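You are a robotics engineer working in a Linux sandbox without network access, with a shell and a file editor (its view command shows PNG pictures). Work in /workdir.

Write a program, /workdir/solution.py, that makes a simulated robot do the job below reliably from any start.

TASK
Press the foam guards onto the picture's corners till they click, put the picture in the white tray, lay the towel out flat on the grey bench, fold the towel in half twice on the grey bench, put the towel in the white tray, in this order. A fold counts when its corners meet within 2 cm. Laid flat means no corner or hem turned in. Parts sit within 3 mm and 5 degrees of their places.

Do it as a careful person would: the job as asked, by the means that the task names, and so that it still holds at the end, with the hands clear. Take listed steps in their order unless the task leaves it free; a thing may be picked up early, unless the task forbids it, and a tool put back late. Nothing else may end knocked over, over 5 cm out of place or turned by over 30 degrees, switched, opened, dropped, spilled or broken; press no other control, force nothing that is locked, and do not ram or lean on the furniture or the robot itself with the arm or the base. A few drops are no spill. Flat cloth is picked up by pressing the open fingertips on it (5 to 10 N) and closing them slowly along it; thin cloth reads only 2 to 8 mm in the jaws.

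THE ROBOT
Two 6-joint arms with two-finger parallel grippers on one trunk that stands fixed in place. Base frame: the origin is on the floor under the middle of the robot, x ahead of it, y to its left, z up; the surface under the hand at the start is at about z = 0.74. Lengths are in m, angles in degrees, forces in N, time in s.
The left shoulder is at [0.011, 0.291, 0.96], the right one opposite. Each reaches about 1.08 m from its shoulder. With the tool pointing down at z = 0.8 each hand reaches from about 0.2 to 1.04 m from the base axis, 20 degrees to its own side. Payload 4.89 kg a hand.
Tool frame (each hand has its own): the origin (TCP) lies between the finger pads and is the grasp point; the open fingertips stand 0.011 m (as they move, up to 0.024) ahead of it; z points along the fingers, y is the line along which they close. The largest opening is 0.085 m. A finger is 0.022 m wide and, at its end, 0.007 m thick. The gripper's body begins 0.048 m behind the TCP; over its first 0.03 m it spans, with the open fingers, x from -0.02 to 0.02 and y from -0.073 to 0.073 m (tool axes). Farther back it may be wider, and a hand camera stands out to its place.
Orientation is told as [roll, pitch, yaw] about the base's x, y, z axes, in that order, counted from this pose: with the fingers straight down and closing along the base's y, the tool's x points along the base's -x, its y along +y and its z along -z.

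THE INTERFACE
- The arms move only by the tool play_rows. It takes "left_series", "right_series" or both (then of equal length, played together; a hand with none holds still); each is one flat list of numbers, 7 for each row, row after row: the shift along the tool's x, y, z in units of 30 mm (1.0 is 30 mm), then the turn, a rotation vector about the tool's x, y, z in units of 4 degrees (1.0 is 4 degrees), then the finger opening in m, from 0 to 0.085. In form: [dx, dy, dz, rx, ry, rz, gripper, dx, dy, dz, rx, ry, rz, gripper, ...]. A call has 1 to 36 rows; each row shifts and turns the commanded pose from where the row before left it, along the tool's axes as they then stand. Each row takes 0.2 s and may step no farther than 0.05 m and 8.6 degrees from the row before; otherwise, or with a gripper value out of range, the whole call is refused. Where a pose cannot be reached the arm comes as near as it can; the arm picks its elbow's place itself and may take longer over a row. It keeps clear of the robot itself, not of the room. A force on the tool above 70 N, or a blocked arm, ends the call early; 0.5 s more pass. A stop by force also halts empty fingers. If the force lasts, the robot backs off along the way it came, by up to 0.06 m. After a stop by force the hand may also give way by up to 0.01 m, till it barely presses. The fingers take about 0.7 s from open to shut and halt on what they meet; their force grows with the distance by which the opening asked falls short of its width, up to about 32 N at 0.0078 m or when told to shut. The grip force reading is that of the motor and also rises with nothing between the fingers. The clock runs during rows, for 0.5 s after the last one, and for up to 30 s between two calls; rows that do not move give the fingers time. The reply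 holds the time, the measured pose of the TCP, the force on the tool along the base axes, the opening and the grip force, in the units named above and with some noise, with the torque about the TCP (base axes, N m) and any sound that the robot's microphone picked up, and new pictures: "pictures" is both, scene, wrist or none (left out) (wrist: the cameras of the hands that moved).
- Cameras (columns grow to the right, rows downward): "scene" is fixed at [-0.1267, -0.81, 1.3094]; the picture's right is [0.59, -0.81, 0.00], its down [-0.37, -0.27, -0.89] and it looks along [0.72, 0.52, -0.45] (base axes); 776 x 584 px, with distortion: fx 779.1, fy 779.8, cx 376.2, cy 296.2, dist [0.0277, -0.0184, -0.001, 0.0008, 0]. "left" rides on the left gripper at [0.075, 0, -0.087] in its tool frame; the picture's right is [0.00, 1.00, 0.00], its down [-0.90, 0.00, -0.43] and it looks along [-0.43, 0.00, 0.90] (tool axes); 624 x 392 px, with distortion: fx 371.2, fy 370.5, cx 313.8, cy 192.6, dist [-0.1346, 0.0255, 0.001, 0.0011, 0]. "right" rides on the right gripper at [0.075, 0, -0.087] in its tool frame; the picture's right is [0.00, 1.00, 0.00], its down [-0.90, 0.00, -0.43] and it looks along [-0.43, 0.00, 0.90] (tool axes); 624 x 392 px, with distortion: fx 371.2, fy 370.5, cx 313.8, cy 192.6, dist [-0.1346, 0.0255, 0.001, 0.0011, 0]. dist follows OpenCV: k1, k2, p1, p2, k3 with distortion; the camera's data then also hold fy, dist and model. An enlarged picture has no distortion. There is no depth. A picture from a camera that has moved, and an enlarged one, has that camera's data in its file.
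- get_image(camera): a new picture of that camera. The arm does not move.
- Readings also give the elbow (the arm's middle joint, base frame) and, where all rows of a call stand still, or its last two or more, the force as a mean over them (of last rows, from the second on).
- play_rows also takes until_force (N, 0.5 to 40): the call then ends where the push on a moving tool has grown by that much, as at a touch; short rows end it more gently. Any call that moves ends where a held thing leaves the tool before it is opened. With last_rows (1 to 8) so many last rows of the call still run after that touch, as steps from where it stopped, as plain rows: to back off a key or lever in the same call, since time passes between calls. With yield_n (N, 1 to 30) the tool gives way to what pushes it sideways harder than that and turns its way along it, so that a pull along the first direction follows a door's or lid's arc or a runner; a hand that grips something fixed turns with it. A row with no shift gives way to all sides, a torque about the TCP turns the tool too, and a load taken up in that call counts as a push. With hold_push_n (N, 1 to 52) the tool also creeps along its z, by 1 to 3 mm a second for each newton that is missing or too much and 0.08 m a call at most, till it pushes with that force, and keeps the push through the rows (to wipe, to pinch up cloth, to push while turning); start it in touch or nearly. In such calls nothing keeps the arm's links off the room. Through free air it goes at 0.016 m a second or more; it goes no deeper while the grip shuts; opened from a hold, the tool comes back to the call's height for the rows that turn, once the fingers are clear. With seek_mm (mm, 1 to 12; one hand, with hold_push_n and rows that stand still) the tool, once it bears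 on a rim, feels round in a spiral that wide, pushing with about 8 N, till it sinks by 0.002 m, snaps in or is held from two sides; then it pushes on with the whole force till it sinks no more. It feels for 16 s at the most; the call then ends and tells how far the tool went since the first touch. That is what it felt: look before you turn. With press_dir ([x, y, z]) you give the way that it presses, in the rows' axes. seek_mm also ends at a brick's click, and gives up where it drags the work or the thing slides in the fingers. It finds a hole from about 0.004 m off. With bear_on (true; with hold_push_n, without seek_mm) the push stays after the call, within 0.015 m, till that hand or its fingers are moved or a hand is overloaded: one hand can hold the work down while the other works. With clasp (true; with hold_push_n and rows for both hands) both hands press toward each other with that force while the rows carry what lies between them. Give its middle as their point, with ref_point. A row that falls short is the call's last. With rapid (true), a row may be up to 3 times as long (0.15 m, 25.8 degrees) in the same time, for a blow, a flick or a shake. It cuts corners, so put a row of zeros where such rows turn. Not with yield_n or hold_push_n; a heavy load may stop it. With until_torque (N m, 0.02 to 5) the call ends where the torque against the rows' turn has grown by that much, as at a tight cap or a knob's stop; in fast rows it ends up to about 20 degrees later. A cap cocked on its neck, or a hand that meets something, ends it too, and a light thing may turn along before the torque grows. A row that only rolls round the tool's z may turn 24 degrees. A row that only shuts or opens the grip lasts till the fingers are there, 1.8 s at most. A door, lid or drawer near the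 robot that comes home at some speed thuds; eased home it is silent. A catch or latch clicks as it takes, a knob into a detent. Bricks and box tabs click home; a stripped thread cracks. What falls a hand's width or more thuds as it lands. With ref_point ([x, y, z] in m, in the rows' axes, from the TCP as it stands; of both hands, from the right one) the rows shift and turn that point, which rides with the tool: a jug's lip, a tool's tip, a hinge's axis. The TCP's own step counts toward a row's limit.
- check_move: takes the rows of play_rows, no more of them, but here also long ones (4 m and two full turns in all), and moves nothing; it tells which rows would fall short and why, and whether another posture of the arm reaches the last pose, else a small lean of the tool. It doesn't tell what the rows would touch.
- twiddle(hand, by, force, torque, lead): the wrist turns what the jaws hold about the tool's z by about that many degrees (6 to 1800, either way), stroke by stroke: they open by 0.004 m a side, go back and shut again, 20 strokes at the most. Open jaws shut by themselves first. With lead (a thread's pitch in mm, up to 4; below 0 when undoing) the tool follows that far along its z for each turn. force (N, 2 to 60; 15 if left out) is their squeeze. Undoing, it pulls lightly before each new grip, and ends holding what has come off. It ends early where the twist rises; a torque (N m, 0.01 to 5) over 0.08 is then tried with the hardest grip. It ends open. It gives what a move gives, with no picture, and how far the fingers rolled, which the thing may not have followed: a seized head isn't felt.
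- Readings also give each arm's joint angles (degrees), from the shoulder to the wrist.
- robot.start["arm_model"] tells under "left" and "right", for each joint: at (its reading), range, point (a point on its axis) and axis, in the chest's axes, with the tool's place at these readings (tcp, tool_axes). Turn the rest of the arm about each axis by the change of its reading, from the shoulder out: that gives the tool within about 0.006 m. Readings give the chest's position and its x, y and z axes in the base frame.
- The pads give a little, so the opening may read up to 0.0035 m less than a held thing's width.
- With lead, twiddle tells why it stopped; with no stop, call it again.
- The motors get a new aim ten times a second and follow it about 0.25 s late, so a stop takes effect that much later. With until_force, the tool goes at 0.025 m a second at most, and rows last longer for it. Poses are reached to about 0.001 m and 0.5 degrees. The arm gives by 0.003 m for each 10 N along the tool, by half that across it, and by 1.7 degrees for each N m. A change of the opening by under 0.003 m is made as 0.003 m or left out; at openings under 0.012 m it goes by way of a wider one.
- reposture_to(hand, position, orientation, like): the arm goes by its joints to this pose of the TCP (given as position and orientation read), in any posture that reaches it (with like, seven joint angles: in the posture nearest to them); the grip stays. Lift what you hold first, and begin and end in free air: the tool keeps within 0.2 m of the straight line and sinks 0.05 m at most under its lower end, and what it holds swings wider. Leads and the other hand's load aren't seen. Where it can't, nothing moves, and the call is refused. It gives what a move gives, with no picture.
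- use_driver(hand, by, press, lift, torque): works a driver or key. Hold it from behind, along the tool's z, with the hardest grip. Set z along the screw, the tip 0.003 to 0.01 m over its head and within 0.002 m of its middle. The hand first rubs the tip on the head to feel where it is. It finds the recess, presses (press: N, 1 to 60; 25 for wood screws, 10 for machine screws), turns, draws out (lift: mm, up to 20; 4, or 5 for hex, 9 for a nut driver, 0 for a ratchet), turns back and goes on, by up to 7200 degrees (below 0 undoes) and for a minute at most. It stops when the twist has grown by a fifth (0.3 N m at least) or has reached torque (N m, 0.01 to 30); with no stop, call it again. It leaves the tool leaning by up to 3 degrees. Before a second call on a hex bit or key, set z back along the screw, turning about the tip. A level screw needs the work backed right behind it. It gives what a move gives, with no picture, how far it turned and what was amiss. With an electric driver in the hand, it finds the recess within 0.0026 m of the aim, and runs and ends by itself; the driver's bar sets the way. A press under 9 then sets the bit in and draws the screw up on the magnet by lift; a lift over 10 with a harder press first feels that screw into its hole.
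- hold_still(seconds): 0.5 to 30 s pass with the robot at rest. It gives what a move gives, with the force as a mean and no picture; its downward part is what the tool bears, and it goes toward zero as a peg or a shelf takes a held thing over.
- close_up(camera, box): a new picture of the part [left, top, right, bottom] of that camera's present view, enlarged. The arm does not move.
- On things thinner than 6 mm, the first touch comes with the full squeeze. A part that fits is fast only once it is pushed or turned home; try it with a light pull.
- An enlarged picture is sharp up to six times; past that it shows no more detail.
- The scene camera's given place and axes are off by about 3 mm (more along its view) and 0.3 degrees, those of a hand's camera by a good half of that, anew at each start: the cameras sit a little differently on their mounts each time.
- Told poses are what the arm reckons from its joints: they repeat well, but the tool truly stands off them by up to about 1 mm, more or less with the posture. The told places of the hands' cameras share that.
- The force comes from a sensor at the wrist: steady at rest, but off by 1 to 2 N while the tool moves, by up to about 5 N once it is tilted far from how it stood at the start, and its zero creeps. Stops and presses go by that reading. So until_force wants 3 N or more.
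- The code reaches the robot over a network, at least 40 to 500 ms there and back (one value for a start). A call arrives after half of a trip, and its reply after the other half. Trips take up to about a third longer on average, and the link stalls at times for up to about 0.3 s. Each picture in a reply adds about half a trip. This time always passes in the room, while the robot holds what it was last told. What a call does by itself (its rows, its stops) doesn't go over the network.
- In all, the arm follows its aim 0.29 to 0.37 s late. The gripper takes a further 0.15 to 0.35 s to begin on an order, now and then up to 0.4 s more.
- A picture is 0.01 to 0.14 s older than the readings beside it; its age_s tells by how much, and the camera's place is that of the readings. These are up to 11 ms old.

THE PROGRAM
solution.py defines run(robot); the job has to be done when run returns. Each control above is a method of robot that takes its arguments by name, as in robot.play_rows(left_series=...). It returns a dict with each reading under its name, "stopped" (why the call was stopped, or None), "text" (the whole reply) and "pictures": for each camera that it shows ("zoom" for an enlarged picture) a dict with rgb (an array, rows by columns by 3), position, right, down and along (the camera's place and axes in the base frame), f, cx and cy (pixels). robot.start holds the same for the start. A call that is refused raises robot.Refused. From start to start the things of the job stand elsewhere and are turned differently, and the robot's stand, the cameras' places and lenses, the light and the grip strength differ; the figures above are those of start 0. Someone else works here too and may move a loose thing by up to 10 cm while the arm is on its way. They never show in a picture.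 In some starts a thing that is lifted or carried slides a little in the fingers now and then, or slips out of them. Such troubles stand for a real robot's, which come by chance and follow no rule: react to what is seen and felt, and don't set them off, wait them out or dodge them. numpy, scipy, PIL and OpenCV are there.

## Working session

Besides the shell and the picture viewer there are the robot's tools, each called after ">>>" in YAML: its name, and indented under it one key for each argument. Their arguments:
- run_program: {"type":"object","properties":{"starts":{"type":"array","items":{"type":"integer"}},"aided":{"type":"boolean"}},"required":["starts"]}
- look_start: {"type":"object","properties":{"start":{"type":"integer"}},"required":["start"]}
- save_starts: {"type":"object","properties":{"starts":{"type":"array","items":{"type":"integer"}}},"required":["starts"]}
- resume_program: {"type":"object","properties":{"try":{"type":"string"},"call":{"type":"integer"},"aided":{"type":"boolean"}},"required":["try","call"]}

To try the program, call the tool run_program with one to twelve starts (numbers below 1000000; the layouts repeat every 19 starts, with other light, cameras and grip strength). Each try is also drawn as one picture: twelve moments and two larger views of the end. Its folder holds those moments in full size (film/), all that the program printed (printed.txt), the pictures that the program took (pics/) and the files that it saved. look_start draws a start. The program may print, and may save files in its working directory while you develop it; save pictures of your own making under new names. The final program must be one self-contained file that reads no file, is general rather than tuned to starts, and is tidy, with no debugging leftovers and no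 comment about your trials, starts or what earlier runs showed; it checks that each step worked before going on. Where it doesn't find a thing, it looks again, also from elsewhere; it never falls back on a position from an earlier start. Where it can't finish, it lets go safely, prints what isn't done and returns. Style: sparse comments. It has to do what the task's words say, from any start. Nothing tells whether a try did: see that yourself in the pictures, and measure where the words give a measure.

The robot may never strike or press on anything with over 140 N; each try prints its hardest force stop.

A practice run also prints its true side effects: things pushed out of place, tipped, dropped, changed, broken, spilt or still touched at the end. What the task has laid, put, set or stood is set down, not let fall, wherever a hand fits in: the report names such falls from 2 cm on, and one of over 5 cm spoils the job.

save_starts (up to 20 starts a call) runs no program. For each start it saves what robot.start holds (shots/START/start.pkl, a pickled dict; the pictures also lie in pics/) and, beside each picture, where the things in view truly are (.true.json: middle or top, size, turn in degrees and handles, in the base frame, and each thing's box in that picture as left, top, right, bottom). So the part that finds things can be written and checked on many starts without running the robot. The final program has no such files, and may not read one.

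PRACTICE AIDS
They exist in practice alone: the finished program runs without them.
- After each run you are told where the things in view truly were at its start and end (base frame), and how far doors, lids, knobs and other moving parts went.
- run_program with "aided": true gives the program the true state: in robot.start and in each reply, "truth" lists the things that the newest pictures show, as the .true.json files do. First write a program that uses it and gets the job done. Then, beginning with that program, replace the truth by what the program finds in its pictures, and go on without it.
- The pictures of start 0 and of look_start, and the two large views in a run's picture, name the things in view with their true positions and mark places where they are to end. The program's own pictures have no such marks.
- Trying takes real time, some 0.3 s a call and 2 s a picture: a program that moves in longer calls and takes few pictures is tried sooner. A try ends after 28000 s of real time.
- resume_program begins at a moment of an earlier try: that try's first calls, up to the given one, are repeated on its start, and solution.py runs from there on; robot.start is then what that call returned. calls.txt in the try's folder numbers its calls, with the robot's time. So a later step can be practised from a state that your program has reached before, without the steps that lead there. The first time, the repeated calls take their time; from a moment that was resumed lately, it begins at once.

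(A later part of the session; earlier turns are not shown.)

```bash
cd /workdir/dev; cat scout.py soft.py main.py debug.py e19.py e21.py
```

```text
def eye(P, rise, yaw, slant=0.0):
    """The tool pose from which the hand's camera sees P clear of the fingers, from that much higher."""
    R = down(yaw, 17.5 - slant)
    return P + rise * (UP - math.tan(math.radians(slant)) * heading(yaw)) - R @ LENS, R, OPEN


class Scout(Rig):
    """Adds looking with the hands' cameras."""

    def __init__(self, robot):
        super().__init__(robot)
        self.white = dict.fromkeys(HANDS)
        self.mount = {h: np.zeros(6) for h in HANDS}

    def view(self, h):
        if h not in (self.last.get('pictures') or {}):
            self.move(h, (), pictures='wrist')
        view = View(self.last['pictures'][h], self.measured(h), self.gap(h), self.white[h], self.mount[h])
        self.white[h] = view.white
        return view

    def look(self, h, P, rise, yaw=None, slant=0):
        if yaw is None:
            yaw = lean_and_yaw(self.rot[h])[1]
            yaw = yaw if self.ease(h, eye(P, rise, yaw, slant)) >= 0 else bearing(P - BASE[h])
        ways = sorted(itertools.product((0, 12, 24, 36), range(-150, 181, 30)), key=lambda w: w[0] + abs(w[1]) / 4)
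        poses = [eye(P, rise, yaw + swing, slant + lean) for lean, swing in ways]
        pose = next((p for p in poses if p[0][0] < 0.92 and self.ease(h, p) >= 0), None)
        goals = {h: pose or max(poses, key=lambda p: self.ease(h, p))}
        if apart(self.pos[OTHER[h]], P) < min(0.4, apart(PARK[OTHER[h]][0], P) - 0.02):
            goals[OTHER[h]] = PARK[OTHER[h]]
        self.travel(goals, height=0.86, pictures='wrist')
        return self.view(h)

    def calibrate(self, h, guards, top):
        """Finds how the camera sits on its mount from the guards' apparent shifts between views."""
        middle, yaw = at(np.mean(guards, 0), top), wrap(lean_and_yaw(self.rot[h])[1], 90)
        rows, spots = [], []
        for swing, rise in ((0, 0.2), (90, 0.28), (170, 0.2), (-90, 0.2)):
            view = self.look(h, middle, rise, yaw + swing * SIDE[h])
            for k, guard in enumerate(guards):
                pose, agree = fit_guard([view], guard, top, (0.008, 0.005, 0.003, 0.0015))
                if agree > 0.7:
                    ray = at(pose, top) - view.c
                    flat = (np.eye(3) - np.outer(ray, UP) / ray[2])[:2]
                    rows.append(np.c_[-flat @ view.A.T, -flat @ np.cross(view.A, ray).T, np.kron(np.eye(len(guards))[k], np.eye(2))])
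                    spots.append(pose[:2] - guard[:2])
        if len(rows) >= 6:
            J, shift = np.vstack(rows), np.concatenate(spots)
            doubt = np.r_[0.002, 0.002, 0.003, [0.003] * 3, [0.1] * 2 * len(guards)]
            weight = np.ones(len(shift))
            for _ in range(4):
                fit = np.linalg.solve(J.T @ (J * weight[:, None]) + np.diag((0.0004 / doubt) ** 2), J.T @ (weight * shift))
                weight = 1 / (1 + ((shift - J @ fit) / 0.001) ** 2)
            self.mount[h] += fit[:6]
            log('mount', h, len(rows), (fit[:6] * 1000).round(1), 'rms %.2f' % (1000 * np.std(shift - J @ fit)), [miss(self, 'corner guard', g + [*fit[6 + 2 * k:8 + 2 * k], 0], 360) for k, g in enumerate(guards)])  #D
TIP = 0.0235
LIFTING = ((0.015, 0.79, 4), (0.13, 0.92, 18), (0.17, 1.03, 18))
LAYING = ((0.206, 1.043, 18), (0.206, 0.983, 18), (0.191, 0.948, 18), (0.045, 0.844, 7), (0.02, 0.819, 5), (0.008, 0.814, 3))


def tip_at(p, R, grip=None):
    """The tool pose that puts the shut fingertips at p."""
    return np.asarray(p, float) - TIP * R[:, 2], R, grip


def by_corner(pose, flip, steps):
    """Tool poses for the folded towel, held by the open corner at pose; a step is the way along its diagonal, the height and the lean back."""
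    diagonal, gripped = heading(pose[2] - 30), tilt(down(pose[2] + flip), heading(pose[2]), 33)
    return [tip_at(place(pose, (0.06, -0.02), z) + run * diagonal, tilt(gripped, diagonal, -lean)) for run, z, lean in steps]


class Job(Packer):
    """Adds the steps with the towel."""

    def __init__(self, robot):
        super().__init__(robot)
        self.home, self.clicked = None, set()
        absorb(robot.start)  #D

    def tip(self, h):
        return self.pos[h] + TIP * self.rot[h][:, 2]

    def see_towel(self, z=BENCH + 0.005, views=()):
        """Looks until the towel's whole outline has been in sight."""
        views, spot = list(views), self.towel.centre
        elsewhere = iter([(0.55, self.lane), (0.75, self.lane), (0.6, self.lane - 0.25), (0.6, self.lane + 0.2)])
        for n in range(6):
            if n or not views:
                views.append(self.look('right', at(spot, z), 0.42, 0))
            towel = Cloth(views, (0.6, self.lane), 0.46, z)
            spot = towel.hidden if towel.found else next(elsewhere, None)
            if spot is None or towel.found and n >= 3:
                break
        if not towel.found:
            raise Unfinished('the towel was not found')
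        self.towel = towel
        return towel

    def see_lane(self, x, z=BENCH + 0.005):
        """Looks down on the lane with both cameras."""
        self.travel({h: (np.array([x, self.lane + 0.14 * SIDE[h], 1.0]), down(-90 * SIDE[h]), OPEN) for h in HANDS}, pictures='wrist')
        return self.see_towel(z, [self.view(h) for h in HANDS])

    def pinch(self, spots, opening=0.04):
        """Presses the open fingertips on the cloth and shuts them slowly; tells if every hand holds some."""
        self.travel(PARK | {h: tip_at(at(p, 0.82), R, opening) for h, (p, R) in spots.items()})
        self.go({h: tip_at(at(p, 0.775), R) for h, (p, R) in spots.items()})
        for h, (p, R) in spots.items():
            self.move(h, tip_at(at(p, BENCH - 0.005), R), until_force=4)
        self.go(*[{h: (None, None, w) for h in spots} for w in (*np.arange(opening - 0.006, 0.011, -0.006), 0.0)], hold_push_n=7)
        self.go({h: (self.pos[h] + 0.03 * UP,) for h in spots})
        log('pinch', [(self.gap(h), mm(own()[np.linalg.norm(own() - self.tip(h), axis=1).argmin()] - self.tip(h)), int(np.linalg.norm(own() - self.tip(h), axis=1).argmin())) for h in spots])  #D
        return all(self.gap(h) > 0.0015 for h in spots)

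    def let_go(self, hands, opening=0.04):
        """Lowers held cloth until it touches, and opens."""
        self.go({h: tip_at(at(self.tip(h), BENCH + 0.02), self.rot[h]) for h in hands}, until_force=4)
        self.go({h: (None, None, opening) for h in hands} | {'rows': 3}, {h: (at(self.pos[h], 0.88),) for h in hands})

    def uncover(self):
        """Draws the towel off the board if it reaches the picture or the guards."""
        for _ in range(3):
            cloth = self.towel.chart.P[cv2.erode(self.towel.mask, disc(0.008, self.towel.chart.res)) > 0]
            inside = -beyond(self.board, BOARD_SIZE, cloth)
            over, free = cloth[inside > -0.008], cloth[inside < -0.045]
            if np.sum(inside > 0.004) < 20 or not len(free):
                return
            spot = free[np.argmin(np.linalg.norm(free - over.mean(0), axis=1))]
            way = unit(at(spot - over.mean(0), 0))
            log('uncover', len(over), spot.round(3), way.round(2), mm(own()))  #D
            if self.pinch({'left': (spot, down(wrap(bearing(way), 180)))}):
                reach = np.max((spot - over) @ way) - 0.02
                self.move('left', tip_at(at(spot + 0.3 * reach * way, 0.84), self.rot['left']), tip_at(at(spot + reach * way, 0.82), self.rot['left']), step=0.02)
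            self.let_go(['left'])
            self.see_towel(BENCH + 0.01)
            log('uncovered', mm(own()), towel_fact())  #D

    def abreast(self, x, z, width, lean=0, grip=None, **pace):
        """Both hands' fingertips side by side over the lane."""
        return {h: tip_at((x, self.lane + SIDE[h] * width / 2, z), tilt(down(0), X, lean), grip) for h in HANDS} | pace

    def edge_grips(self, towel, tried):
        """The two pinches to lift the towel by, and whether its body will hang on the hands' far side."""
        plans = []
        for (cost, first, second), beyond_hands in itertools.product(towel.edges(), (True, False)):
            half = [min((bearing(tip.behind) - bearing(tip.ahead)) % 360 / 2, 28) for tip in (first, second)]
            pinches = [(first.point + 0.027 * turn(UP, half[0]) @ first.ahead, first.ahead),
                       (second.point + 0.027 * turn(UP, -half[1]) @ second.behind, second.behind)]
            spots = {h: (p, down(bearing(along) + 90 * SIDE[h])) for h, (p, along) in zip(HANDS, pinches[::1 if beyond_hands else -1])}
            swing = abs(wrap(bearing(spots['left'][0] - spots['right'][0]) - 90))
            cost += sum(weight for pair, weight in tried if all(apart(p, q) < 0.045 for (p, _), q in zip(pinches, pair)))
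            if swing < 125:
                plans.append((cost + swing / 1000 + 0.03 * (not beyond_hands), spots, beyond_hands, [p for p, _ in pinches]))
        for _, spots, beyond_hands, pair in sorted(plans, key=lambda plan: plan[0]):
            if self.can_pinch(spots):
                tried.append([pair, 0.12])
                log('edge %.2f' % _, beyond_hands, mm(pair), [round(lean_and_yaw(R)[1]) for _, R in spots.values()], 'of', len(plans), 'best %.2f' % min(p[0] for p in plans))  #D
                return spots, beyond_hands
        return None, None

    def can_pinch(self, spots):
        """Whether the fingers clear the tray and the arms have room from there to the middle of the lane."""
        way = {}
        for h, (p, R) in spots.items():
            yaw = lean_and_yaw(R)[1]
            if beyond(self.tray, TRAY_SIZE, place((*p[:2], yaw), oblong(0.044, 0.11))).min() < 0 or p[0] < self.front:
                return False
            end = self.abreast(self.shelf_free, 1.0, 0.18)[h][0]
            way[h] = [tip_at(at(p, 0.745), R)] + [(at(p, 0.97) * (1 - t) + end * t, down(yaw * (1 - t))) for t in np.linspace(0, 1, 9)]
        return self.room(way) >= -0.005

    @property
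    def shelf_free(self):
        """How far out upright hands can be held high."""
        return min(0.6, self.front + SHELF_SETBACK - 0.09)

    def drape(self, toward):
        """Lifts the towel by an edge, draws the edge taut and lays the towel toward the robot or away from it."""
        both, x = self.abreast, self.shelf_free
        self.go({h: (at(self.pos[h], 0.95),) for h in HANDS}, both(x, 1.0, 0.18), both(x, 1.165, 0.18))
        self.go(both(x, 1.165, 0.35), until_force=3)
        width = self.pos['left'][1] - self.pos['right'][1] - 0.003
        log('taut %.3f' % width, [self.gap(h) for h in HANDS])  #D
        if toward:
            swing = [both(x + 0.18, 1.16, width, 55, step=0.03), both(0.92, 1.16, width, 68, step=0.03), both(0.92, 1.16, width, 68, rows=4)]
            x, short = self.near + 0.01, 0.06
        else:
            swing = [both(self.near - 0.08, 1.165, width, step=0.025), both(self.near - 0.08, 1.165, width, rows=4)]
            x, short = self.near + 0.39, -0.06
        self.go(*swing, both(x + short, 0.79, width, step=0.025), both(x, 0.75, width, step=0.02))
        wide = max(0.33, width + 0.02)
        self.go(both(x, 0.75, width + 0.02, 0, 0.03, rows=3), both(x, 0.746, min(width + 0.04, wide)), both(x, 0.746, wide, step=0.01), both(x, 0.83, wide))

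    def lay_flat(self):
        towel, tried = self.see_towel(BENCH + 0.008), []
        for _ in range(14):
            spots, toward = self.edge_grips(towel, tried)
            if spots is None:
                raise Unfinished('the towel shows no two corners to take it by')
            if self.pinch(spots):
                tried[-1][1] = 0.3
                self.drape(toward)
            else:
                self.let_go(HANDS)
            towel = self.see_lane(self.near + 0.22)
            corners = towel.flat()
            if corners is not None and apart(corners.mean(0), (self.near + 0.2, self.lane)) < 0.08:
                return corners
        raise Unfinished('the towel does not lie flat')

    def scoop(self, spots, depth, push, lean, layers):
        """Takes an edge: one finger pins the cloth that far in while the other pushes the edge up against it.
        A spot is a point on the edge, the way out across the edge and the upright tool's rotation."""
        wide, pinned = (depth + 0.011) / math.cos(math.radians(lean)), 0.011 * (layers > 2)

        def pose(h, opening, rise):
            p, out, R = spots[h]
            sin = max(math.sin(math.radians(lean)), pinned / (opening + 0.007))
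            R, inner = tilt(R, -out, math.degrees(math.asin(sin))), max(0.002 * layers, (opening + 0.007) * sin)
            return at(p - out * depth, BENCH + inner + rise) + (out * math.sqrt(1 - sin ** 2) - UP * sin) * opening / 2 - tip_lead(opening) * R[:, 2], R

        rise = max(0.004, LAYER * layers + 0.002 - max(0.002 * layers, (wide + 0.007) * math.sin(math.radians(lean))))
        self.travel({h: (*pose(h, wide, rise + 0.06), wide) for h in spots})
        self.go({h: pose(h, wide, rise) for h in spots}, step=0.03)
        narrow = max(0.012, 0.004 * layers)
        steps = np.linspace(wide, narrow, int((wide - narrow) / 0.004) + 1)
        self.go({h: () for h in spots} | {'rows': 6},
                *[{h: (*pose(h, now, rise), ask) for h in spots} for now, ask in zip([*steps, 0.003 * layers + 0.001], [*steps[1:], 0.0, 0.0])],
                hold_push_n=push)
        log('scoop', [(self.gap(h), round(self.tip(h)[2], 4)) for h in spots])  #D
        return all(self.gap(h) > 0.001 for h in spots)

    def carry_over(self, goals, way, peak, end, lean):
        """Arches the held edge over to the goals and slips the fingers off it."""
        start, R = {h: self.tip(h) for h in goals}, dict(self.rot)
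        length = np.mean([apart(start[h], goals[h]) for h in goals])

        def leg(t, z, **pace):
            return {h: tip_at(at(start[h] + (goals[h] - start[h]) * t, z), tilt(R[h], way, -lean * t)) for h in goals} | pace

        self.go(leg(0.03 / length, BENCH + 0.048), leg(0.38, BENCH + peak), leg(0.62, BENCH + peak - 0.005),
                leg(1 - 0.025 / length, end + 0.03), leg(1, end, step=0.012), step=0.022)
        self.go({h: () for h in goals}, pictures='wrist')  #D
        log('held', [self.gap(h) for h in goals], [(np.round(1000 * (own()[own()[:, 2] > 0.748] - self.tip(h)))).astype(int).tolist() for h in ('right',)])  #D
        self.go({h: (self.pos[h] + 0.006 * way, None, 0.03) for h in goals} | {'rows': 3},
                {h: (self.pos[h] + 0.035 * UP + 0.012 * way,) for h in goals} | {'step': 0.012},
                {h: (at(self.pos[h] + 0.012 * way, 0.9), R[h]) for h in goals})

    def fold_lengthwise(self, corners):
        near_right, far_right, far_left, near_left = corners
        hem, goal = unit(far_left - far_right), unit(near_left - near_right)
        out, way = np.cross(hem, UP), np.cross(UP, goal)
        spots = {h: (p - SIDE[h] * 0.02 * hem, out, down(bearing(out) - 90 * SIDE[h])) for h, p in zip(HANDS, (far_left, far_right))}
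        self.scoop(spots, 0.037, 7, 2, 1)
        self.carry_over({'left': near_left - 0.016 * goal - 0.031 * way, 'right': near_right + 0.028 * goal - 0.031 * way}, way, 0.133, 0.755, 0)
        before = own()  #D
        towel = self.see_lane(self.near + 0.1, BENCH + 0.008)
        log('FOLD1', mm(own()[1] - own()[2]), mm(own()[0] - own()[3]), 'STILL', mm(own() - before), 'seen', mm(towel.corners()[0] - corners[[0, 0, 3, 3]]), towel_fact())  #D
        return towel

    def fold_across(self, corners):
        near_right, _, _, near_left = corners
        way = unit(near_left - near_right)
        along = np.cross(way, UP)
        back, short = {'left': 0.178, 'right': 0.024}, {'left': 0.024, 'right': 0.018}
        self.scoop({h: (near_right + along * back[h], -way, tilt(down(bearing(along)), -along * SIDE[h], 9)) for h in HANDS}, 0.033, 8, 9, 2)
        self.carry_over({h: near_left + along * (back[h] + 0.003) - short[h] * way for h in HANDS}, way, 0.098, 0.764, 39)
        self.towel.centre = near_left + 0.1 * along - 0.07 * way
        towel = self.see_towel(BENCH + 0.012)
        log('FOLD2', *spread(), 'seen', mm(towel.corners()[0] - near_left), 'c2', mm(own()[np.linalg.norm(own() - near_left, axis=1).argmin()] - near_left), towel_fact())  #D
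        return towel

    def laying(self, flip):
        """The way down into the tray for the hanging towel: its closed end onto the picture, its corners over the free floor."""
        yaw = self.tray[2] + math.copysign(90, local(self.tray, self.frame)[1])
        if abs(local(self.tray, self.frame)[1]) < 0.02 or math.cos(math.radians(yaw)) > 0:
            yaw = 180 + wrap(yaw, 180)
        return by_corner(at(place((*self.tray[:2], yaw), (-0.11, 0.076)), yaw), flip, LAYING), yaw

    def box_towel(self, towel):
        h = 'right'
        _, _, far_left, near_left = towel.corners()[0]
        yaw = bearing(far_left - near_left)
        self.locate_tray()
        self.locate_frame(h)
        flip = max((90, -90), key=lambda flip: self.ease(h, *self.laying(flip)[0], *by_corner(at(near_left, yaw), flip, LIFTING)))
        self.scoop({h: (near_left + 0.02 * heading(yaw - 90), -heading(yaw), down(yaw + flip))}, 0.06, 8, 10, 4)
        self.move(h, *by_corner(at(near_left, yaw), flip, LIFTING), step=0.025)
        log('lifted', self.gap(h))  #D
        way, yaw = self.laying(flip)
        self.move(h, way[0], (), (), step=0.025)
        if self.watch_tray():
            way, yaw = self.laying(flip)
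        log('carried', self.gap(h), *spread(yaw))  #D
        self.move(h, *way, step=0.02)
        p = self.pos[h] - 0.06 * self.rot[h][:, 2]
        self.move(h, (None, None, 0.05), (), (), (p,), (at(p, 0.95),), step=0.025)
        self.look(h, at(self.tray, 0.78), 0.32, yaw)
        log('BOXED', round(yaw), *spread(yaw), 'c', mm(local((*self.tray[:2], yaw), own()[own()[:, 2].argmin()])), towel_fact())  #D
def run(robot):
    job = Job(robot)
    try:
        job.survey()
        job.fit_guards()
        job.slide_board(clearing=True)
        job.box_picture()
        corners = job.lay_flat()
        job.fold_lengthwise(corners)
        job.box_towel(job.fold_across(corners))
        job.restore_board()
    except Unfinished as e:
        print('Not done:', e)
    job.travel(PARK, pictures='both')
import json, time
np.set_printoptions(suppress=True, linewidth=200, legacy='1.25')
KNOWN = {}
def log(*a):
    with open('log.txt', 'a') as f: print('%6.1f' % KNOWN.get('t', 0), *a, file=f)
def absorb(r):
    KNOWN['t'] = r['t']; names = {}
    for t in r.get('truth') or []:
        t = dict(t)
        if t['name'] == 'picture board' and 'centre' not in t: t['centre'] = t['top']
        t.setdefault('centre', t.get('top')); names.setdefault(t['name'], []).append(t)
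    KNOWN.update(names)
    if names:
        with open('truth.jsonl', 'a') as f: f.write(json.dumps({'t': r['t'], 'n': KNOWN.get('n', 0), 'truth': r['truth']}) + '\n')
def trace(g, way, options):
    r = g.last; KNOWN['n'] = KNOWN.get('n', 0) + 1; absorb(r)
    extra = ' | '.join(l for l in r['text'].split('\n') if not l.startswith(('left_', 'right_', 'chest', 't:', 'left joints', 'right joints', 'stops so far', 'picture', 'truth', 'hardest press')))
    if extra and not ('until_force' in options and 'as much as was asked' in extra and 'heard' not in extra): log('  !', KNOWN['n'], extra[:230])
def miss(g, name, p, per=180):
    if name not in KNOWN: return '-'
    t = min(KNOWN[name], key=lambda t: apart(t['centre'], p)); c = t['centre']
    return '(%.1f %.1f %.1f)' % ((p[0] - c[0]) * 1000, (p[1] - c[1]) * 1000, wrap(p[2] - t['yaw'], per))
def fact(g, name):
    return [{k: v for k, v in t.items() if k in ('centre', 'yaw', 'tilt', 'foot_top_z')} for t in KNOWN.get(name, [])]
def mm(v): return (np.asarray(v)[..., :2] * 1000).round().astype(int).tolist()
def own():
    return np.array(KNOWN['towel'][0]['own_corners']) if 'towel' in KNOWN else np.zeros((4, 3))
def towel_fact():
    if 'towel' not in KNOWN: return '-'
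    t = KNOWN['towel'][0]; return 'open %.2f top %.3f' % (t['lies_open'], t['top_z'])
def spread(yaw=0):
    C = own(); k = np.argsort(C[:, 2]); return 'SPREAD %.0f' % (1000 * max(apart(a, b) for a in C for b in C)), 'REL', (((C[[1, 0, 3]] - C[2]) @ turn(UP, yaw)) * 1000).round().astype(int).tolist()
def nearguard(p):
    return min(KNOWN['corner guard'], key=lambda t: apart(t['centre'], p)) if 'corner guard' in KNOWN else None
def inhand(g, side):
    p, R = g.measured('left'); t = nearguard(p)
    if t is None: return '-'
    return 'inhand %s' % ((((np.array(t['centre']) - p) @ R) - (0.007, 0, GUARD_GRIP + 0.0095)) * 1000).round().astype(int).tolist()
def trueseat(frame, k):
    t = KNOWN['picture'][0]; return seat(np.array([*t['centre'][:2], frame[2] + wrap(t['yaw'] - frame[2], 180)]), k)
def seatmiss(frame, k):
    return mm(seat(frame, k) - trueseat(frame, k)) if 'picture' in KNOWN else '-'
def truemiss(k, frame):
    if 'picture' not in KNOWN: return '-'
    s = trueseat(frame, k); t = nearguard(s); return 'true', mm(np.array(t['centre']) - s), round(1000 * (t['centre'][2] - 0.773))
def stack(g): return ((own()[[2, 1, 0, 3]] - g.tip('right')) @ g.rot['right'] * 1000).round().astype(int).tolist()
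import traceback
def run(robot):
    job = Job(robot)
    def attempt(*steps):
        try:
            for step in steps: step()
        except Unfinished as e: log('FAIL', e); print('FAIL', e)
        except Exception: log('CRASH', traceback.format_exc()[-600:]); print('CRASH')
    def towel():
        corners = job.lay_flat()
        job.fold_lengthwise(corners)
        job.box_towel(job.fold_across(corners))
    attempt(job.survey, job.fit_guards, lambda: job.slide_board(True), job.box_picture, towel)
    attempt(job.restore_board)
    job.travel(PARK, pictures='both')
def setup(robot):
    job = Job(robot)
    job.grip = {h: job.gap(h) if job.gap(h) < 0.08 else OPEN for h in HANDS}
    job.front, job.near, job.lane = 0.271, 0.40, -0.07
    job.travel({'left': (*PARK['left'], OPEN)}, pictures='both')
    return job
def snap(job, tag, box=(180, 60, 460, 300)):
    z = job.robot.close_up(camera='left', box=list(box))['pictures']['zoom']['rgb']
    KNOWN.setdefault('snaps', []).append(cv2.putText(cv2.resize(np.ascontiguousarray(z[::-1, ::-1, :3]), (392, 336), interpolation=cv2.INTER_AREA), tag, (4, 18), 0, 0.6, (255, 255, 0), 2))
    S = KNOWN['snaps'] + [KNOWN['snaps'][0] * 0] * (-len(KNOWN['snaps']) % 4)
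    cv2.imwrite('snaps.png', np.vstack([np.hstack(S[i:i + 4]) for i in range(0, len(S), 4)])[..., ::-1])
```

```bash
cd /workdir/dev; cat rigid.py
```

```text
class Unfinished(Exception):
    pass


def seat(frame, k):
    """The pose of a guard on the frame's corner k."""
    corner = -(oblong(*FRAME_SIZE) - oblong(0.037, 0.037))[k]
    return np.array([*place(frame, corner)[:2], frame[2] + 90 * k])


def beyond(pose, size, P):
    """How far points lie outside an oblong thing."""
    return (np.abs(local(pose, P)) - np.array(size) / 2).max(-1)


def bar_grips(frame):
    """Tool poses over the middles of the frame's long bars."""
    return [(place(frame, (0, side * (FRAME_SIZE[1] - BAR) / 2), 0.8), down(frame[2] + flip)) for side in (1, -1) for flip in (0, 180)]


class Packer(Scout):
    """The steps with the board, the guards and the picture."""

    def overlook(self, x, slant, spread=0.0):
        self.travel({h: eye(np.array([x, (0.285 + spread) * SIDE[h] - 0.135, BENCH]), 0.54, 0, slant) for h in HANDS}, pictures='wrist')
        return [self.view(h) for h in HANDS]

    def survey(self):
        """Finds the bench's front edge first, since the shelf over the bench limits the later views."""
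        views = []
        for x, spread in ((0.36, 0), (0.4, 0.12)):
            views += self.overlook(x, -2, spread)
            front = find_front(views)
            if front is not None:
                break
        else:
            raise Unfinished('the bench was not found')
        self.front = front
        for depth, slant, spread in ((0.42, 18, 0), (0.25, 8, 0.12), (0.5, 26, 0.2)):
            views += self.overlook(front + depth, slant, spread)
            self.tray = find_tray(views, (0.6, -0.45), (0.4, 0.45))
            self.frame = find_frame(views, (0.6, 0.05), (0.4, 0.5))
            self.board = None if self.frame is None else find_board(views, self.frame, 0.3, front)
            self.towel = Cloth(views, (0.6, -0.1), (0.45, 0.45), BENCH + 0.01)
            if self.tray is not None and self.board is not None and self.towel.found:
                self.plan_lane()
                log('survey', len(views), 'front %.3f' % front, fact(self, 'grey bench'), miss(self, 'white tray', self.tray), miss(self, 'picture', self.frame), miss(self, 'picture board', self.board))  #D
                return
        raise Unfinished('the board, the picture, the towel and the tray were not all found')

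    def ground(self, p):
        """The height of what lies under p."""
        if beyond(self.tray, TRAY_SIZE, p) < 0:
            return TRAY_FLOOR
        return BOARD_TOP if beyond(self.board, BOARD_SIZE, p) < 0 else BENCH

    def locate_frame(self, h, aside=0.0):
        """Looks at the picture from above, or from that far toward the board's middle."""
        foot, yaw = self.ground(self.frame), lean_and_yaw(self.rot[h])[1]
        spot = at(self.frame, foot) + aside * unit(at(self.board - self.frame, 0))
        for rise, half, yaw in ((0.3, 0.14, yaw + wrap(self.frame[2] - yaw, 180)), (0.45, 0.3, 0), (0.5, 0.45, 90 * SIDE[h])):
            view = self.look(h, spot, rise, yaw)
            frame = find_frame([view], self.frame, half, foot)
            if frame is not None:
                frame[2] = self.frame[2] + wrap(frame[2] - self.frame[2], 180)
                shifted, self.frame = apart(frame, self.frame) > 0.025, frame
                if shifted and foot == TRAY_FLOOR:
                    self.locate_tray()
                elif shifted:
                    self.locate_board(self.board)
                return self.locate_frame(h, aside) if shifted or self.ground(frame) != foot else view
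        raise Unfinished('the picture was not found')

    def grip_frame(self, h, grip):
        """Takes the frame by a long bar; grip is an index into bar_grips."""
        (p, R), foot = bar_grips(self.frame)[grip], self.ground(self.frame)
        self.travel({h: (at(p, foot + 0.1), R, 0.034)}, pictures='wrist')
        frame, agree = fit_frame([self.view(h)], self.frame, foot)
        log('bar agree %.2f' % agree, miss(self, 'picture', frame))  #D
        if agree < 0.4:
            return False
        self.frame = frame
        p, R = bar_grips(frame)[grip]
        self.move(h, (at(p, foot + 0.052), R))
        self.move(h, (at(p, foot + 0.021),), until_force=4)
        if self.pos[h][2] < foot + 0.037:
            self.move(h, (self.pos[h] + 0.002 * UP,), (None, None, 0.0))
            if abs(self.gap(h) - BAR) < 0.004:
                return True
        self.move(h, (None, None, 0.034), (at(p, foot + 0.1),))
        return False

    def plan_lane(self):
        """Chooses the strip of bench for the towel: beside the tray and in reach of both hands."""
        self.near = max(0.40, self.front + 0.035)
        tray_side = place(self.tray, oblong(*TRAY_SIZE))[:, 1].max()
        self.lane = max(tray_side + 0.228, 0.595 - math.sqrt(max(0.885 ** 2 - (self.near + 0.155) ** 2, 0)))

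    def board_shift(self, clearing):
        """The slide of the board that brings the guards' work, or else the picture, in easy reach, and may free the lane."""
        def cost(shift):
            work = [apart(p + shift, BASE['left']) for p in place(self.board, oblong(0.133, 0.25))]
            far = min(apart(p + shift, BASE['right']) for p, _ in bar_grips(self.frame)) if clearing else max(work)
            overhang = self.front + 0.09 - self.board[0] - shift[0]
            return abs(shift[0]) + np.maximum((far - 0.87, (0.325 - min(work)) * (not clearing), overhang), 0) @ (10, 5, 20)

        self.plan_lane()
        aside = max(0, self.lane + 0.20 - place(self.board, oblong(*BOARD_SIZE))[:, 1].min()) * clearing
        return min((aside * Y + dx * X for dx in np.arange(-20, 21) / 100), key=cost)

    def slide_board(self, clearing):
        """Slides the board by the picture, which sits between its stops."""
        h = 'left'
        for _ in range(5):
            shift = self.board_shift(clearing)
            if np.linalg.norm(shift) < 0.015 or self.ground(self.frame) != BOARD_TOP:
                return
            grips = bar_grips(self.frame)
            grip = min(range(4), key=lambda k: apart(grips[k][0], self.board) + 1e-4 * abs(wrap(lean_and_yaw(grips[k][1])[1]))
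                       - 20 * min(self.ease(h, grips[k], (grips[k][0] + shift, grips[k][1])), 0))
            if self.grip_frame(h, grip):
                self.home = self.board if self.home is None else self.home
                start = self.pos[h].copy()
                self.move(h, (start + shift[1] * Y - 0.001 * UP,), (start + shift - 0.001 * UP,), step=0.013)
                moved = at(self.pos[h] - start, 0)
                self.frame, self.board = self.frame + moved, self.board + moved
                self.move(h, (None, None, 0.034), (at(self.pos[h], 0.86),))
            self.locate_board(self.board)
            self.locate_frame(h)
            log('pulled', shift.round(3), 'lane %.3f %.3f' % (self.near, self.lane), miss(self, 'picture board', self.board), miss(self, 'picture', self.frame))  #D
        raise Unfinished('the board could not be slid out of the way')

    def locate_board(self, near):
        views = []
        for rise, yaw, half in ((0.42, 0, 0.3), (0.45, 60, 0.3), (0.5, -50, 0.45)):
            views.append(self.look('left', at(near, BOARD_TOP), rise, yaw))
            board = find_board(views, near, half, self.front)
            if board is not None and apart(board, near) > 0.05 and len(views) == 1:
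                near = board
            elif board is not None:
                board[2] = self.board[2] + wrap(board[2] - self.board[2], 180)
                self.board = board
                return views
        raise Unfinished('the board was not found')

    def loose_guards(self, view):
        """Looks for guards that are on no corner yet; gives each with the height of its top and the view that shows it."""
        spot = at(2 * self.board - self.frame, BOARD_TOP)
        for rise, yaw in ((0, 0), (0.3, None), (0.4, 0), (0.4, 90), (0.5, -60)):
            if rise:
                view = self.look('left', spot if yaw is None else at(self.board, BOARD_TOP), rise, yaw)
            for top in GUARD_TOPS[:3 if rise else 1]:
                guards = [(guard, top, view) for guard in find_guards([view], spot, 0.14 + rise / 2, top)
                          if all(apart(guard, seat(self.frame, k)) > 0.025 for k in self.clicked)]
                if guards:
                    return guards
        raise Unfinished('no loose guard was found')

    def fit_guards(self):
        """Each guard goes on the corner that matches its place among the four."""
        h = 'left'
        self.uncover()
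        self.slide_board(clearing=False)
        guards = self.loose_guards(self.locate_frame(h, 0.04))
        self.calibrate(h, [guard for guard, _, _ in guards], guards[0][1])
        for _ in range(10):
            guards, plans = self.loose_guards(self.locate_frame(h, 0.04)), []
            log('frame', miss(self, 'picture', self.frame), 'loose', len(guards))  #D
            for n, side in itertools.product(range(len(guards)), (0, 1)):
                strays = {k: apart(guards[n][0], self.stock(k)) for k in {0, 1, 2, 3} - self.clicked}
                corners = sorted(strays, key=strays.get)
                start, end = (self.guard_grip(pose, side) for pose in (guards[n][0], seat(self.frame, corners[0])))
                wound = abs(last_joint(h, *start)) > 170
                way = self.path([{h: start}] * (not wound) + [{h: end}], 0.03)[h]
                cost = len(way) - 20000 * min(self.ease(h, *way[1:]) - 0.008, 0) + 100 * (strays[corners[0]] > 0.025) + 150 * wound
                plans.append((cost, n, side, corners, wound))
            _, n, side, corners, wound = min(plans)
            if wound:
                self.turn_guard(*guards[n], 1 - side)
                continue
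            over = self.take_guard(*guards[n], side)
            k = None if over is None else self.set_guard(corners, side, over)
            if k is not None and self.press_guard(k):
                self.clicked.add(k)
            if len(self.clicked) == 4:
                return
        raise Unfinished('not all guards clicked on')

    def stock(self, k):
        """The place on the board's free half that matches corner k."""
        return 2 * self.board - self.frame + 0.8 * (seat(self.frame, k) - self.frame)

    @staticmethod
    def guard_grip(pose, side, z=0.8):
        """The tool pose across a guard's full width, with the camera on its inner side."""
        return place(pose, np.roll((-0.007, 0), side), z), down(pose[2] + 180 + 90 * side)

    def take_guard(self, guard, top, overview, side):
        """Grips a loose guard; gives how far the TCP then stands over its top."""
        h, sight = 'left', at(guard, top) - overview.c
        self.travel({h: (*self.guard_grip(guard, side, max(top, GUARD_TOPS[0]) + 0.065), 0.062)}, height=0.84, pictures='wrist')
        view, fits = self.view(h), []
        for z in GUARD_TOPS:
            guess = at(overview.c + sight * (z - overview.c[2]) / sight[2], guard[2])
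            pose, agree = fit_guard([view], guess, z, (0.007, 0.005, 0.003, 0.0015))
            fits.append((agree - 40 * apart(pose, guess), z, pose))
        agree, top, guard = max(fits, key=lambda fit: fit[0])
        log('guard', [round(f[0], 2) for f in fits], miss(self, 'corner guard', guard, 360))  #D
        if agree < 0.4:
            return None
        p, R = self.guard_grip(guard, side, top + GUARD_GRIP)
        self.move(h, (p + 0.017 * UP, R))
        self.move(h, (p,), until_force=5)
        if not self.cut:
            self.move(h, *[(None, None, opening) for opening in (0.05, 0.045, 0.04, 0.035, 0.031, 0.027)])
            log(' grip', self.gap(h), self.last[h + '_finger_force'], self.force(h), inhand(self, side), 'over %.1f' % (1000 * (self.measured(h)[0][2] - top - GUARD_GRIP)))  #D
            if not self.cut and self.holds_guard():
                return self.measured(h)[0][2] - top
        self.move(h, (None, None, 0.07), (p + 0.06 * UP,))
        return None

    def put_guard(self, pose, side, over):
        h, (p, R) = 'left', self.guard_grip(pose, side, 0.819)
        self.move(h, (at(self.pos[h], 0.819),), (p, R), step=0.03)
        self.move(h, (at(p, self.ground(p) + GUARD_HEIGHT + over - 0.004),), until_force=4)
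        self.move(h, (None, None, 0.07), (), (at(p, 0.86),))

    def turn_guard(self, guard, top, overview, side):
        """Turns a guard on its spot, for when the grip that suits its corner is beyond the wrist's stop."""
        over = self.take_guard(guard, top, overview, side)
        if over is not None:
            self.put_guard(guard - math.copysign(40, last_joint('left', *self.guard_grip(guard, side))) * UP, side, over)

    def holds_guard(self):
        return 0.0283 < self.gap('left') < 0.051 and self.squeeze('left') > 6

    def see_held(self, side, over):
        """The pose of the held guard, which the grip may squash, and how well the picture agrees."""
        view, (p, R) = self.view('left'), self.measured('left')
        held = at(p + 0.007 * R[:, 0], lean_and_yaw(R)[1] - 180 - 90 * side)
        return fit_guard([view], held, p[2] - over, (0.007, 0.005, 0.003, 0.0015), np.roll((1, min(self.gap('left') / 0.048, 1)), side))

    def set_guard(self, corners, side, over):
        """Carries the held guard low to the first of the corners that takes it and starts it on; gives that corner."""
        h, foot = 'left', self.ground(self.frame)
        level = foot + FRAME_HEIGHT + GUARD_HEIGHT
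        for k in corners:
            p, R = self.guard_grip(seat(self.frame, k), side, level + over + 0.004)
            self.move(h, (at(self.pos[h], 0.819),), (at(p, 0.819), R), (p,), (), (), (), step=0.03, pictures='wrist')
            for attempt in range(5):
                if self.squeeze(h) < 6:
                    self.move(h, (None, None, OPEN), (at(self.pos[h], 0.86),))
                    return None
                squashed = self.gap(h) < 0.045
                held, agree = self.see_held(side, over)
                frame, fits = fit_frame([self.view(h)], self.frame, foot)
                log(' over', k, self.gap(h), 'agree %.2f %.2f' % (agree, fits), 'over %.1f' % (1000 * (over - GUARD_GRIP)), inhand(self, side), miss(self, 'corner guard', held, 360), 'seat', seatmiss(self.frame, k), seatmiss(frame, k))  #D
                if agree < 0.4 or fits < 0.3 or apart(frame, self.frame) > 0.008 or squashed and attempt:
                    break
                goal, rest = seat(frame if attempt % 2 else self.frame, k), level + over
                spin = turn(UP, wrap(goal[2] - held[2]))
                p, R = at(goal, rest + 0.003) + spin @ at(self.pos[h] - held, 0), spin @ self.rot[h]
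                self.move(h, (p, R), (), pictures='wrist' if squashed else 'none')
                if squashed:
                    continue
                self.heard = ''
                self.move(h, (at(p, rest - 0.0085),), step=0.003, until_force=6)
                sunk = rest - self.pos[h][2]
                log(' in %.1f' % (1000 * sunk), self.force(h), truemiss(k, self.frame))  #D
                if sunk < -0.003:
                    over -= sunk
                elif sunk < 0.007:
                    self.move(h, (), (), (), hold_push_n=15, seek_mm=4)
                    log(' seek %.1f' % (1000 * (rest - self.measured(h)[0][2])), self.force(h), truemiss(k, self.frame))  #D
                if self.measured(h)[0][2] < rest - 0.005:
                    self.move(h, (None, None, 0.06), (at(self.pos[h], rest + 0.03),))
                    return k
                self.move(h, (at(p, level + over + 0.004),), (), pictures='wrist')
            if not squashed:
                break
        self.put_guard(at(self.stock(k), seat(self.frame, k)[2]), side, over)
        return None

    def press_guard(self, k):
        """Presses a started guard home with shut fingers."""
        h, home = 'left', self.ground(self.frame) + FRAME_HEIGHT + GUARD_CAP + tip_lead(0)
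        for spot in ((-0.005, -0.005), (0.006, -0.009), (-0.009, 0.006)):
            p = place(seat(self.frame, k), spot, home)
            self.move(h, (None, None, 0.0), (p + 0.03 * UP,), (p + 0.013 * UP,))
            self.move(h, (p - 0.004 * UP,), step=0.004, until_force=5)
            if self.pos[h][2] > home - 0.003:
                self.go({h: (), 'rows': 6}, hold_push_n=35)
            level = self.measured(h)[0][2] - home
            log(' press %.1f' % (1000 * level), 'snap' in self.heard, self.force(h))  #D
            self.move(h, (p + 0.03 * UP,))
            if 'snap' in self.heard and abs(level) < 0.003:
                return True
            if level > 0.0075:
                break
        return False

    def watch_tray(self):
        """Checks with the left camera that the tray is still where it was; tells if it has moved."""
        self.travel({'left': eye(at(self.tray, TRAY_RIM), 0.4, -90, 45)}, pictures='wrist')
        tray = find_tray([self.view('left')], self.tray, 0.3)
        log('watch', None if tray is None else miss(self, 'white tray', tray))  #D
        if tray is None or apart(tray, self.tray) < 0.015:
            return False
        tray[2] = self.tray[2] + wrap(tray[2] - self.tray[2], 180)
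        if self.ground(self.frame) == TRAY_FLOOR:
            self.frame = at(place(tray, local(self.tray, self.frame)), self.frame[2] + tray[2] - self.tray[2])
        self.tray = tray
        return True

    def locate_tray(self):
        views = []
        for rise, yaw in ((0.42, 0), (0.45, 70), (0.5, -50)):
            views.append(self.look('right', at(self.tray, TRAY_RIM), rise, yaw))
            tray = find_tray(views, self.tray, 0.33)
            if tray is not None:
                self.tray = tray
                return views
        raise Unfinished('the tray was not found')

    def berth(self, grip, offset):
        """The picture's pose that far toward the tray's near end, with the gripped bar toward the tray's middle."""
        inward = 180 + wrap(self.tray[2] + 90, 180)
        return at(at(self.tray, 0) + offset * heading(inward), inward + (90 if grip < 2 else -90))

    def box_picture(self):
        """Sets the picture down clear of the walls and slides it to the near end, which leaves the towel room to unroll."""
        h = 'right'
        for _ in range(4):
            self.locate_tray()
            self.locate_frame(h)
            foot = self.ground(self.frame)
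            plans = []
            for grip in range(4):
                start, end = bar_grips(self.frame)[grip], bar_grips(self.berth(grip, 0.03))[grip]
                rolls = last_joint(h, *start), last_joint(h, *end)
                ease = min(self.ease(h, start, end, (start[0] + 0.06 * UP, start[1])), abs(beyond(self.tray, TRAY_SIZE, start[0])) - 0.03)
                plans.append((abs(rolls[1] - rolls[0]) + abs(rolls[0]) / 4 - 20000 * min(ease - 0.01, 0), grip))
            _, grip = min(plans)
            if not self.grip_frame(h, grip):
                continue
            lift = self.pos[h][2] - foot
            high = TRAY_RIM + 0.045 + lift
            p, R = bar_grips(self.berth(grip, 0.03))[grip]
            self.move(h, (at(self.pos[h], high),), (at(p, high), R), step=0.03)
            log('carried', self.gap(h), self.force(h), fact(self, 'picture'))  #D
            if self.gap(h) > 0.01 and self.watch_tray():
                p, R = bar_grips(self.berth(grip, 0.03))[grip]
                self.move(h, (at(p, high), R), step=0.03)
            if self.gap(h) > 0.01:
                self.move(h, (at(p, TRAY_FLOOR + lift - 0.004),), until_force=5)
                if 0.003 < self.pos[h][2] - TRAY_FLOOR - lift < 0.04:
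                    self.move(h, (at(p, TRAY_FLOOR + lift),), until_force=12)
                log('set down %.1f' % (1000 * (self.pos[h][2] - lift - TRAY_FLOOR)), self.force(h))  #D
                if self.pos[h][2] - TRAY_FLOOR - lift < 0.01:
                    self.move(h, (self.pos[h] + 0.002 * UP,))
                    self.move(h, (at(bar_grips(self.berth(grip, 0.063))[grip][0], self.pos[h][2]),), step=0.005, until_force=6)
            self.frame = self.berth(grip, 0.03) + at(self.pos[h] - p, 0)
            self.move(h, (None, None, 0.034), (), (at(self.pos[h], 0.86),))
            view = self.locate_frame(h)
            log('boxed', miss(self, 'picture', self.frame), fact(self, 'picture'))  #D
            if beyond(self.tray, TRAY_SIZE, place(self.frame, oblong(*FRAME_SIZE))).max() < 0:
                top, seats = TRAY_FLOOR + FRAME_HEIGHT + GUARD_CAP, [seat(self.frame, k) for k in range(4)]
                fits = [fit_guard([view], pose, top) for pose in seats]
                log('seats', [(round(agree, 2), round(1000 * apart(pose, goal), 1)) for (pose, agree), goal in zip(fits, seats)])  #D
                if any(agree < 0.4 or apart(pose, goal) > 0.004 for (pose, agree), goal in zip(fits, seats)):
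                    print('A guard does not seem to sit on its corner.')
                self.calibrate(h, seats, top)
                return
        raise Unfinished('the picture is not in the tray')

    def board_push(self, start, shift, swing=0.0):
        """The margin and the first and last tool pose of a push on the edge of the board at start, along one of its axes."""
        yaw, end, plans = bearing(shift), start + shift, []
        back = np.abs(local((0, 0, start[2]), unit(shift))) @ BOARD_SIZE / 2 + 0.011
        rim = place(end, oblong(*BOARD_SIZE) * np.array([1, 0.5, 0])[:, None, None])
        for flip, lean in itertools.product((0, 180), (0, 25)):
            first, last = [(at(pose, BENCH + 0.005 + lean / 6000) - (back + gap + lean / 8000) * heading(a) - tip_lead(OPEN) * R[:, 2], R)
                           for pose, gap, a in ((start, 0.018, yaw), (end, 0, yaw + swing)) for R in [tilt(down(a + flip), -heading(a), lean)]]
            margin = min(0.01, self.ease('left', first, last, (first[0] + 0.1 * UP, first[1])), min(first[0][0], last[0][0]) - 0.25,
                         end[0] - min(self.front + 0.07, start[0]), beyond(self.tray, TRAY_SIZE, rim).min() - 0.02, self.front + 0.62 - rim[..., 0].max())
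            plans.append((margin - 1e-6 * abs(wrap(yaw + flip)) - 1e-4 * lean, first, last))
        return max(plans, key=lambda plan: plan[0])

    def restore_board(self):
        """Pushes the board back to its place with both fingertips on an edge, in steps along its own axes."""
        h = 'left'
        for _ in range(10):
            if self.home is None:
                return
            self.locate_board(self.board)
            off, twist = local(self.board, self.home), wrap(self.home[2] - self.board[2], 180)
            log('restore', (off * 1000).round(), round(twist, 1), miss(self, 'picture board', self.board))  #D
            if np.linalg.norm(off) < 0.015 and abs(twist) < 8:
                return
            legs = [math.copysign(max(abs(d), 0.004), d) * heading(self.board[2] + 90 * axis) for axis, d in enumerate(off) if abs(d) > 0.008 or abs(twist) >= 8]
            plans = []
            for stairs, order in itertools.product((1, 2, 3), (1, -1)):
                shifts = np.array(legs[::order] * stairs) / stairs
                margins = [self.board_push(self.board + done - shift, shift)[0] for done, shift in zip(np.cumsum(shifts, 0), shifts)]
                plans.append((min(margins) + 5 * min(margins[0], 0) - 0.001 * stairs + 0.001 * np.linalg.norm(shifts[0]), shifts[0]))
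            shift = max(plans, key=lambda plan: plan[0])[1]
            margin, first, last = self.board_push(self.board, shift, np.clip(twist, -15, 15))
            if margin < -0.02:
                break
            way = unit(shift)
            self.travel({h: (first[0] + 0.025 * UP, first[1], OPEN)}, height=0.84)
            self.move(h, (first[0],), until_force=5)
            if not self.cut:
                self.move(h, (first[0] + 0.018 * way,), last, step=0.016)
                self.board = self.board + shift
            self.move(h, (self.pos[h] - 0.008 * way,), (at(self.pos[h], 0.86) - 0.008 * way,))
        raise Unfinished('the board is not back in its place')
```

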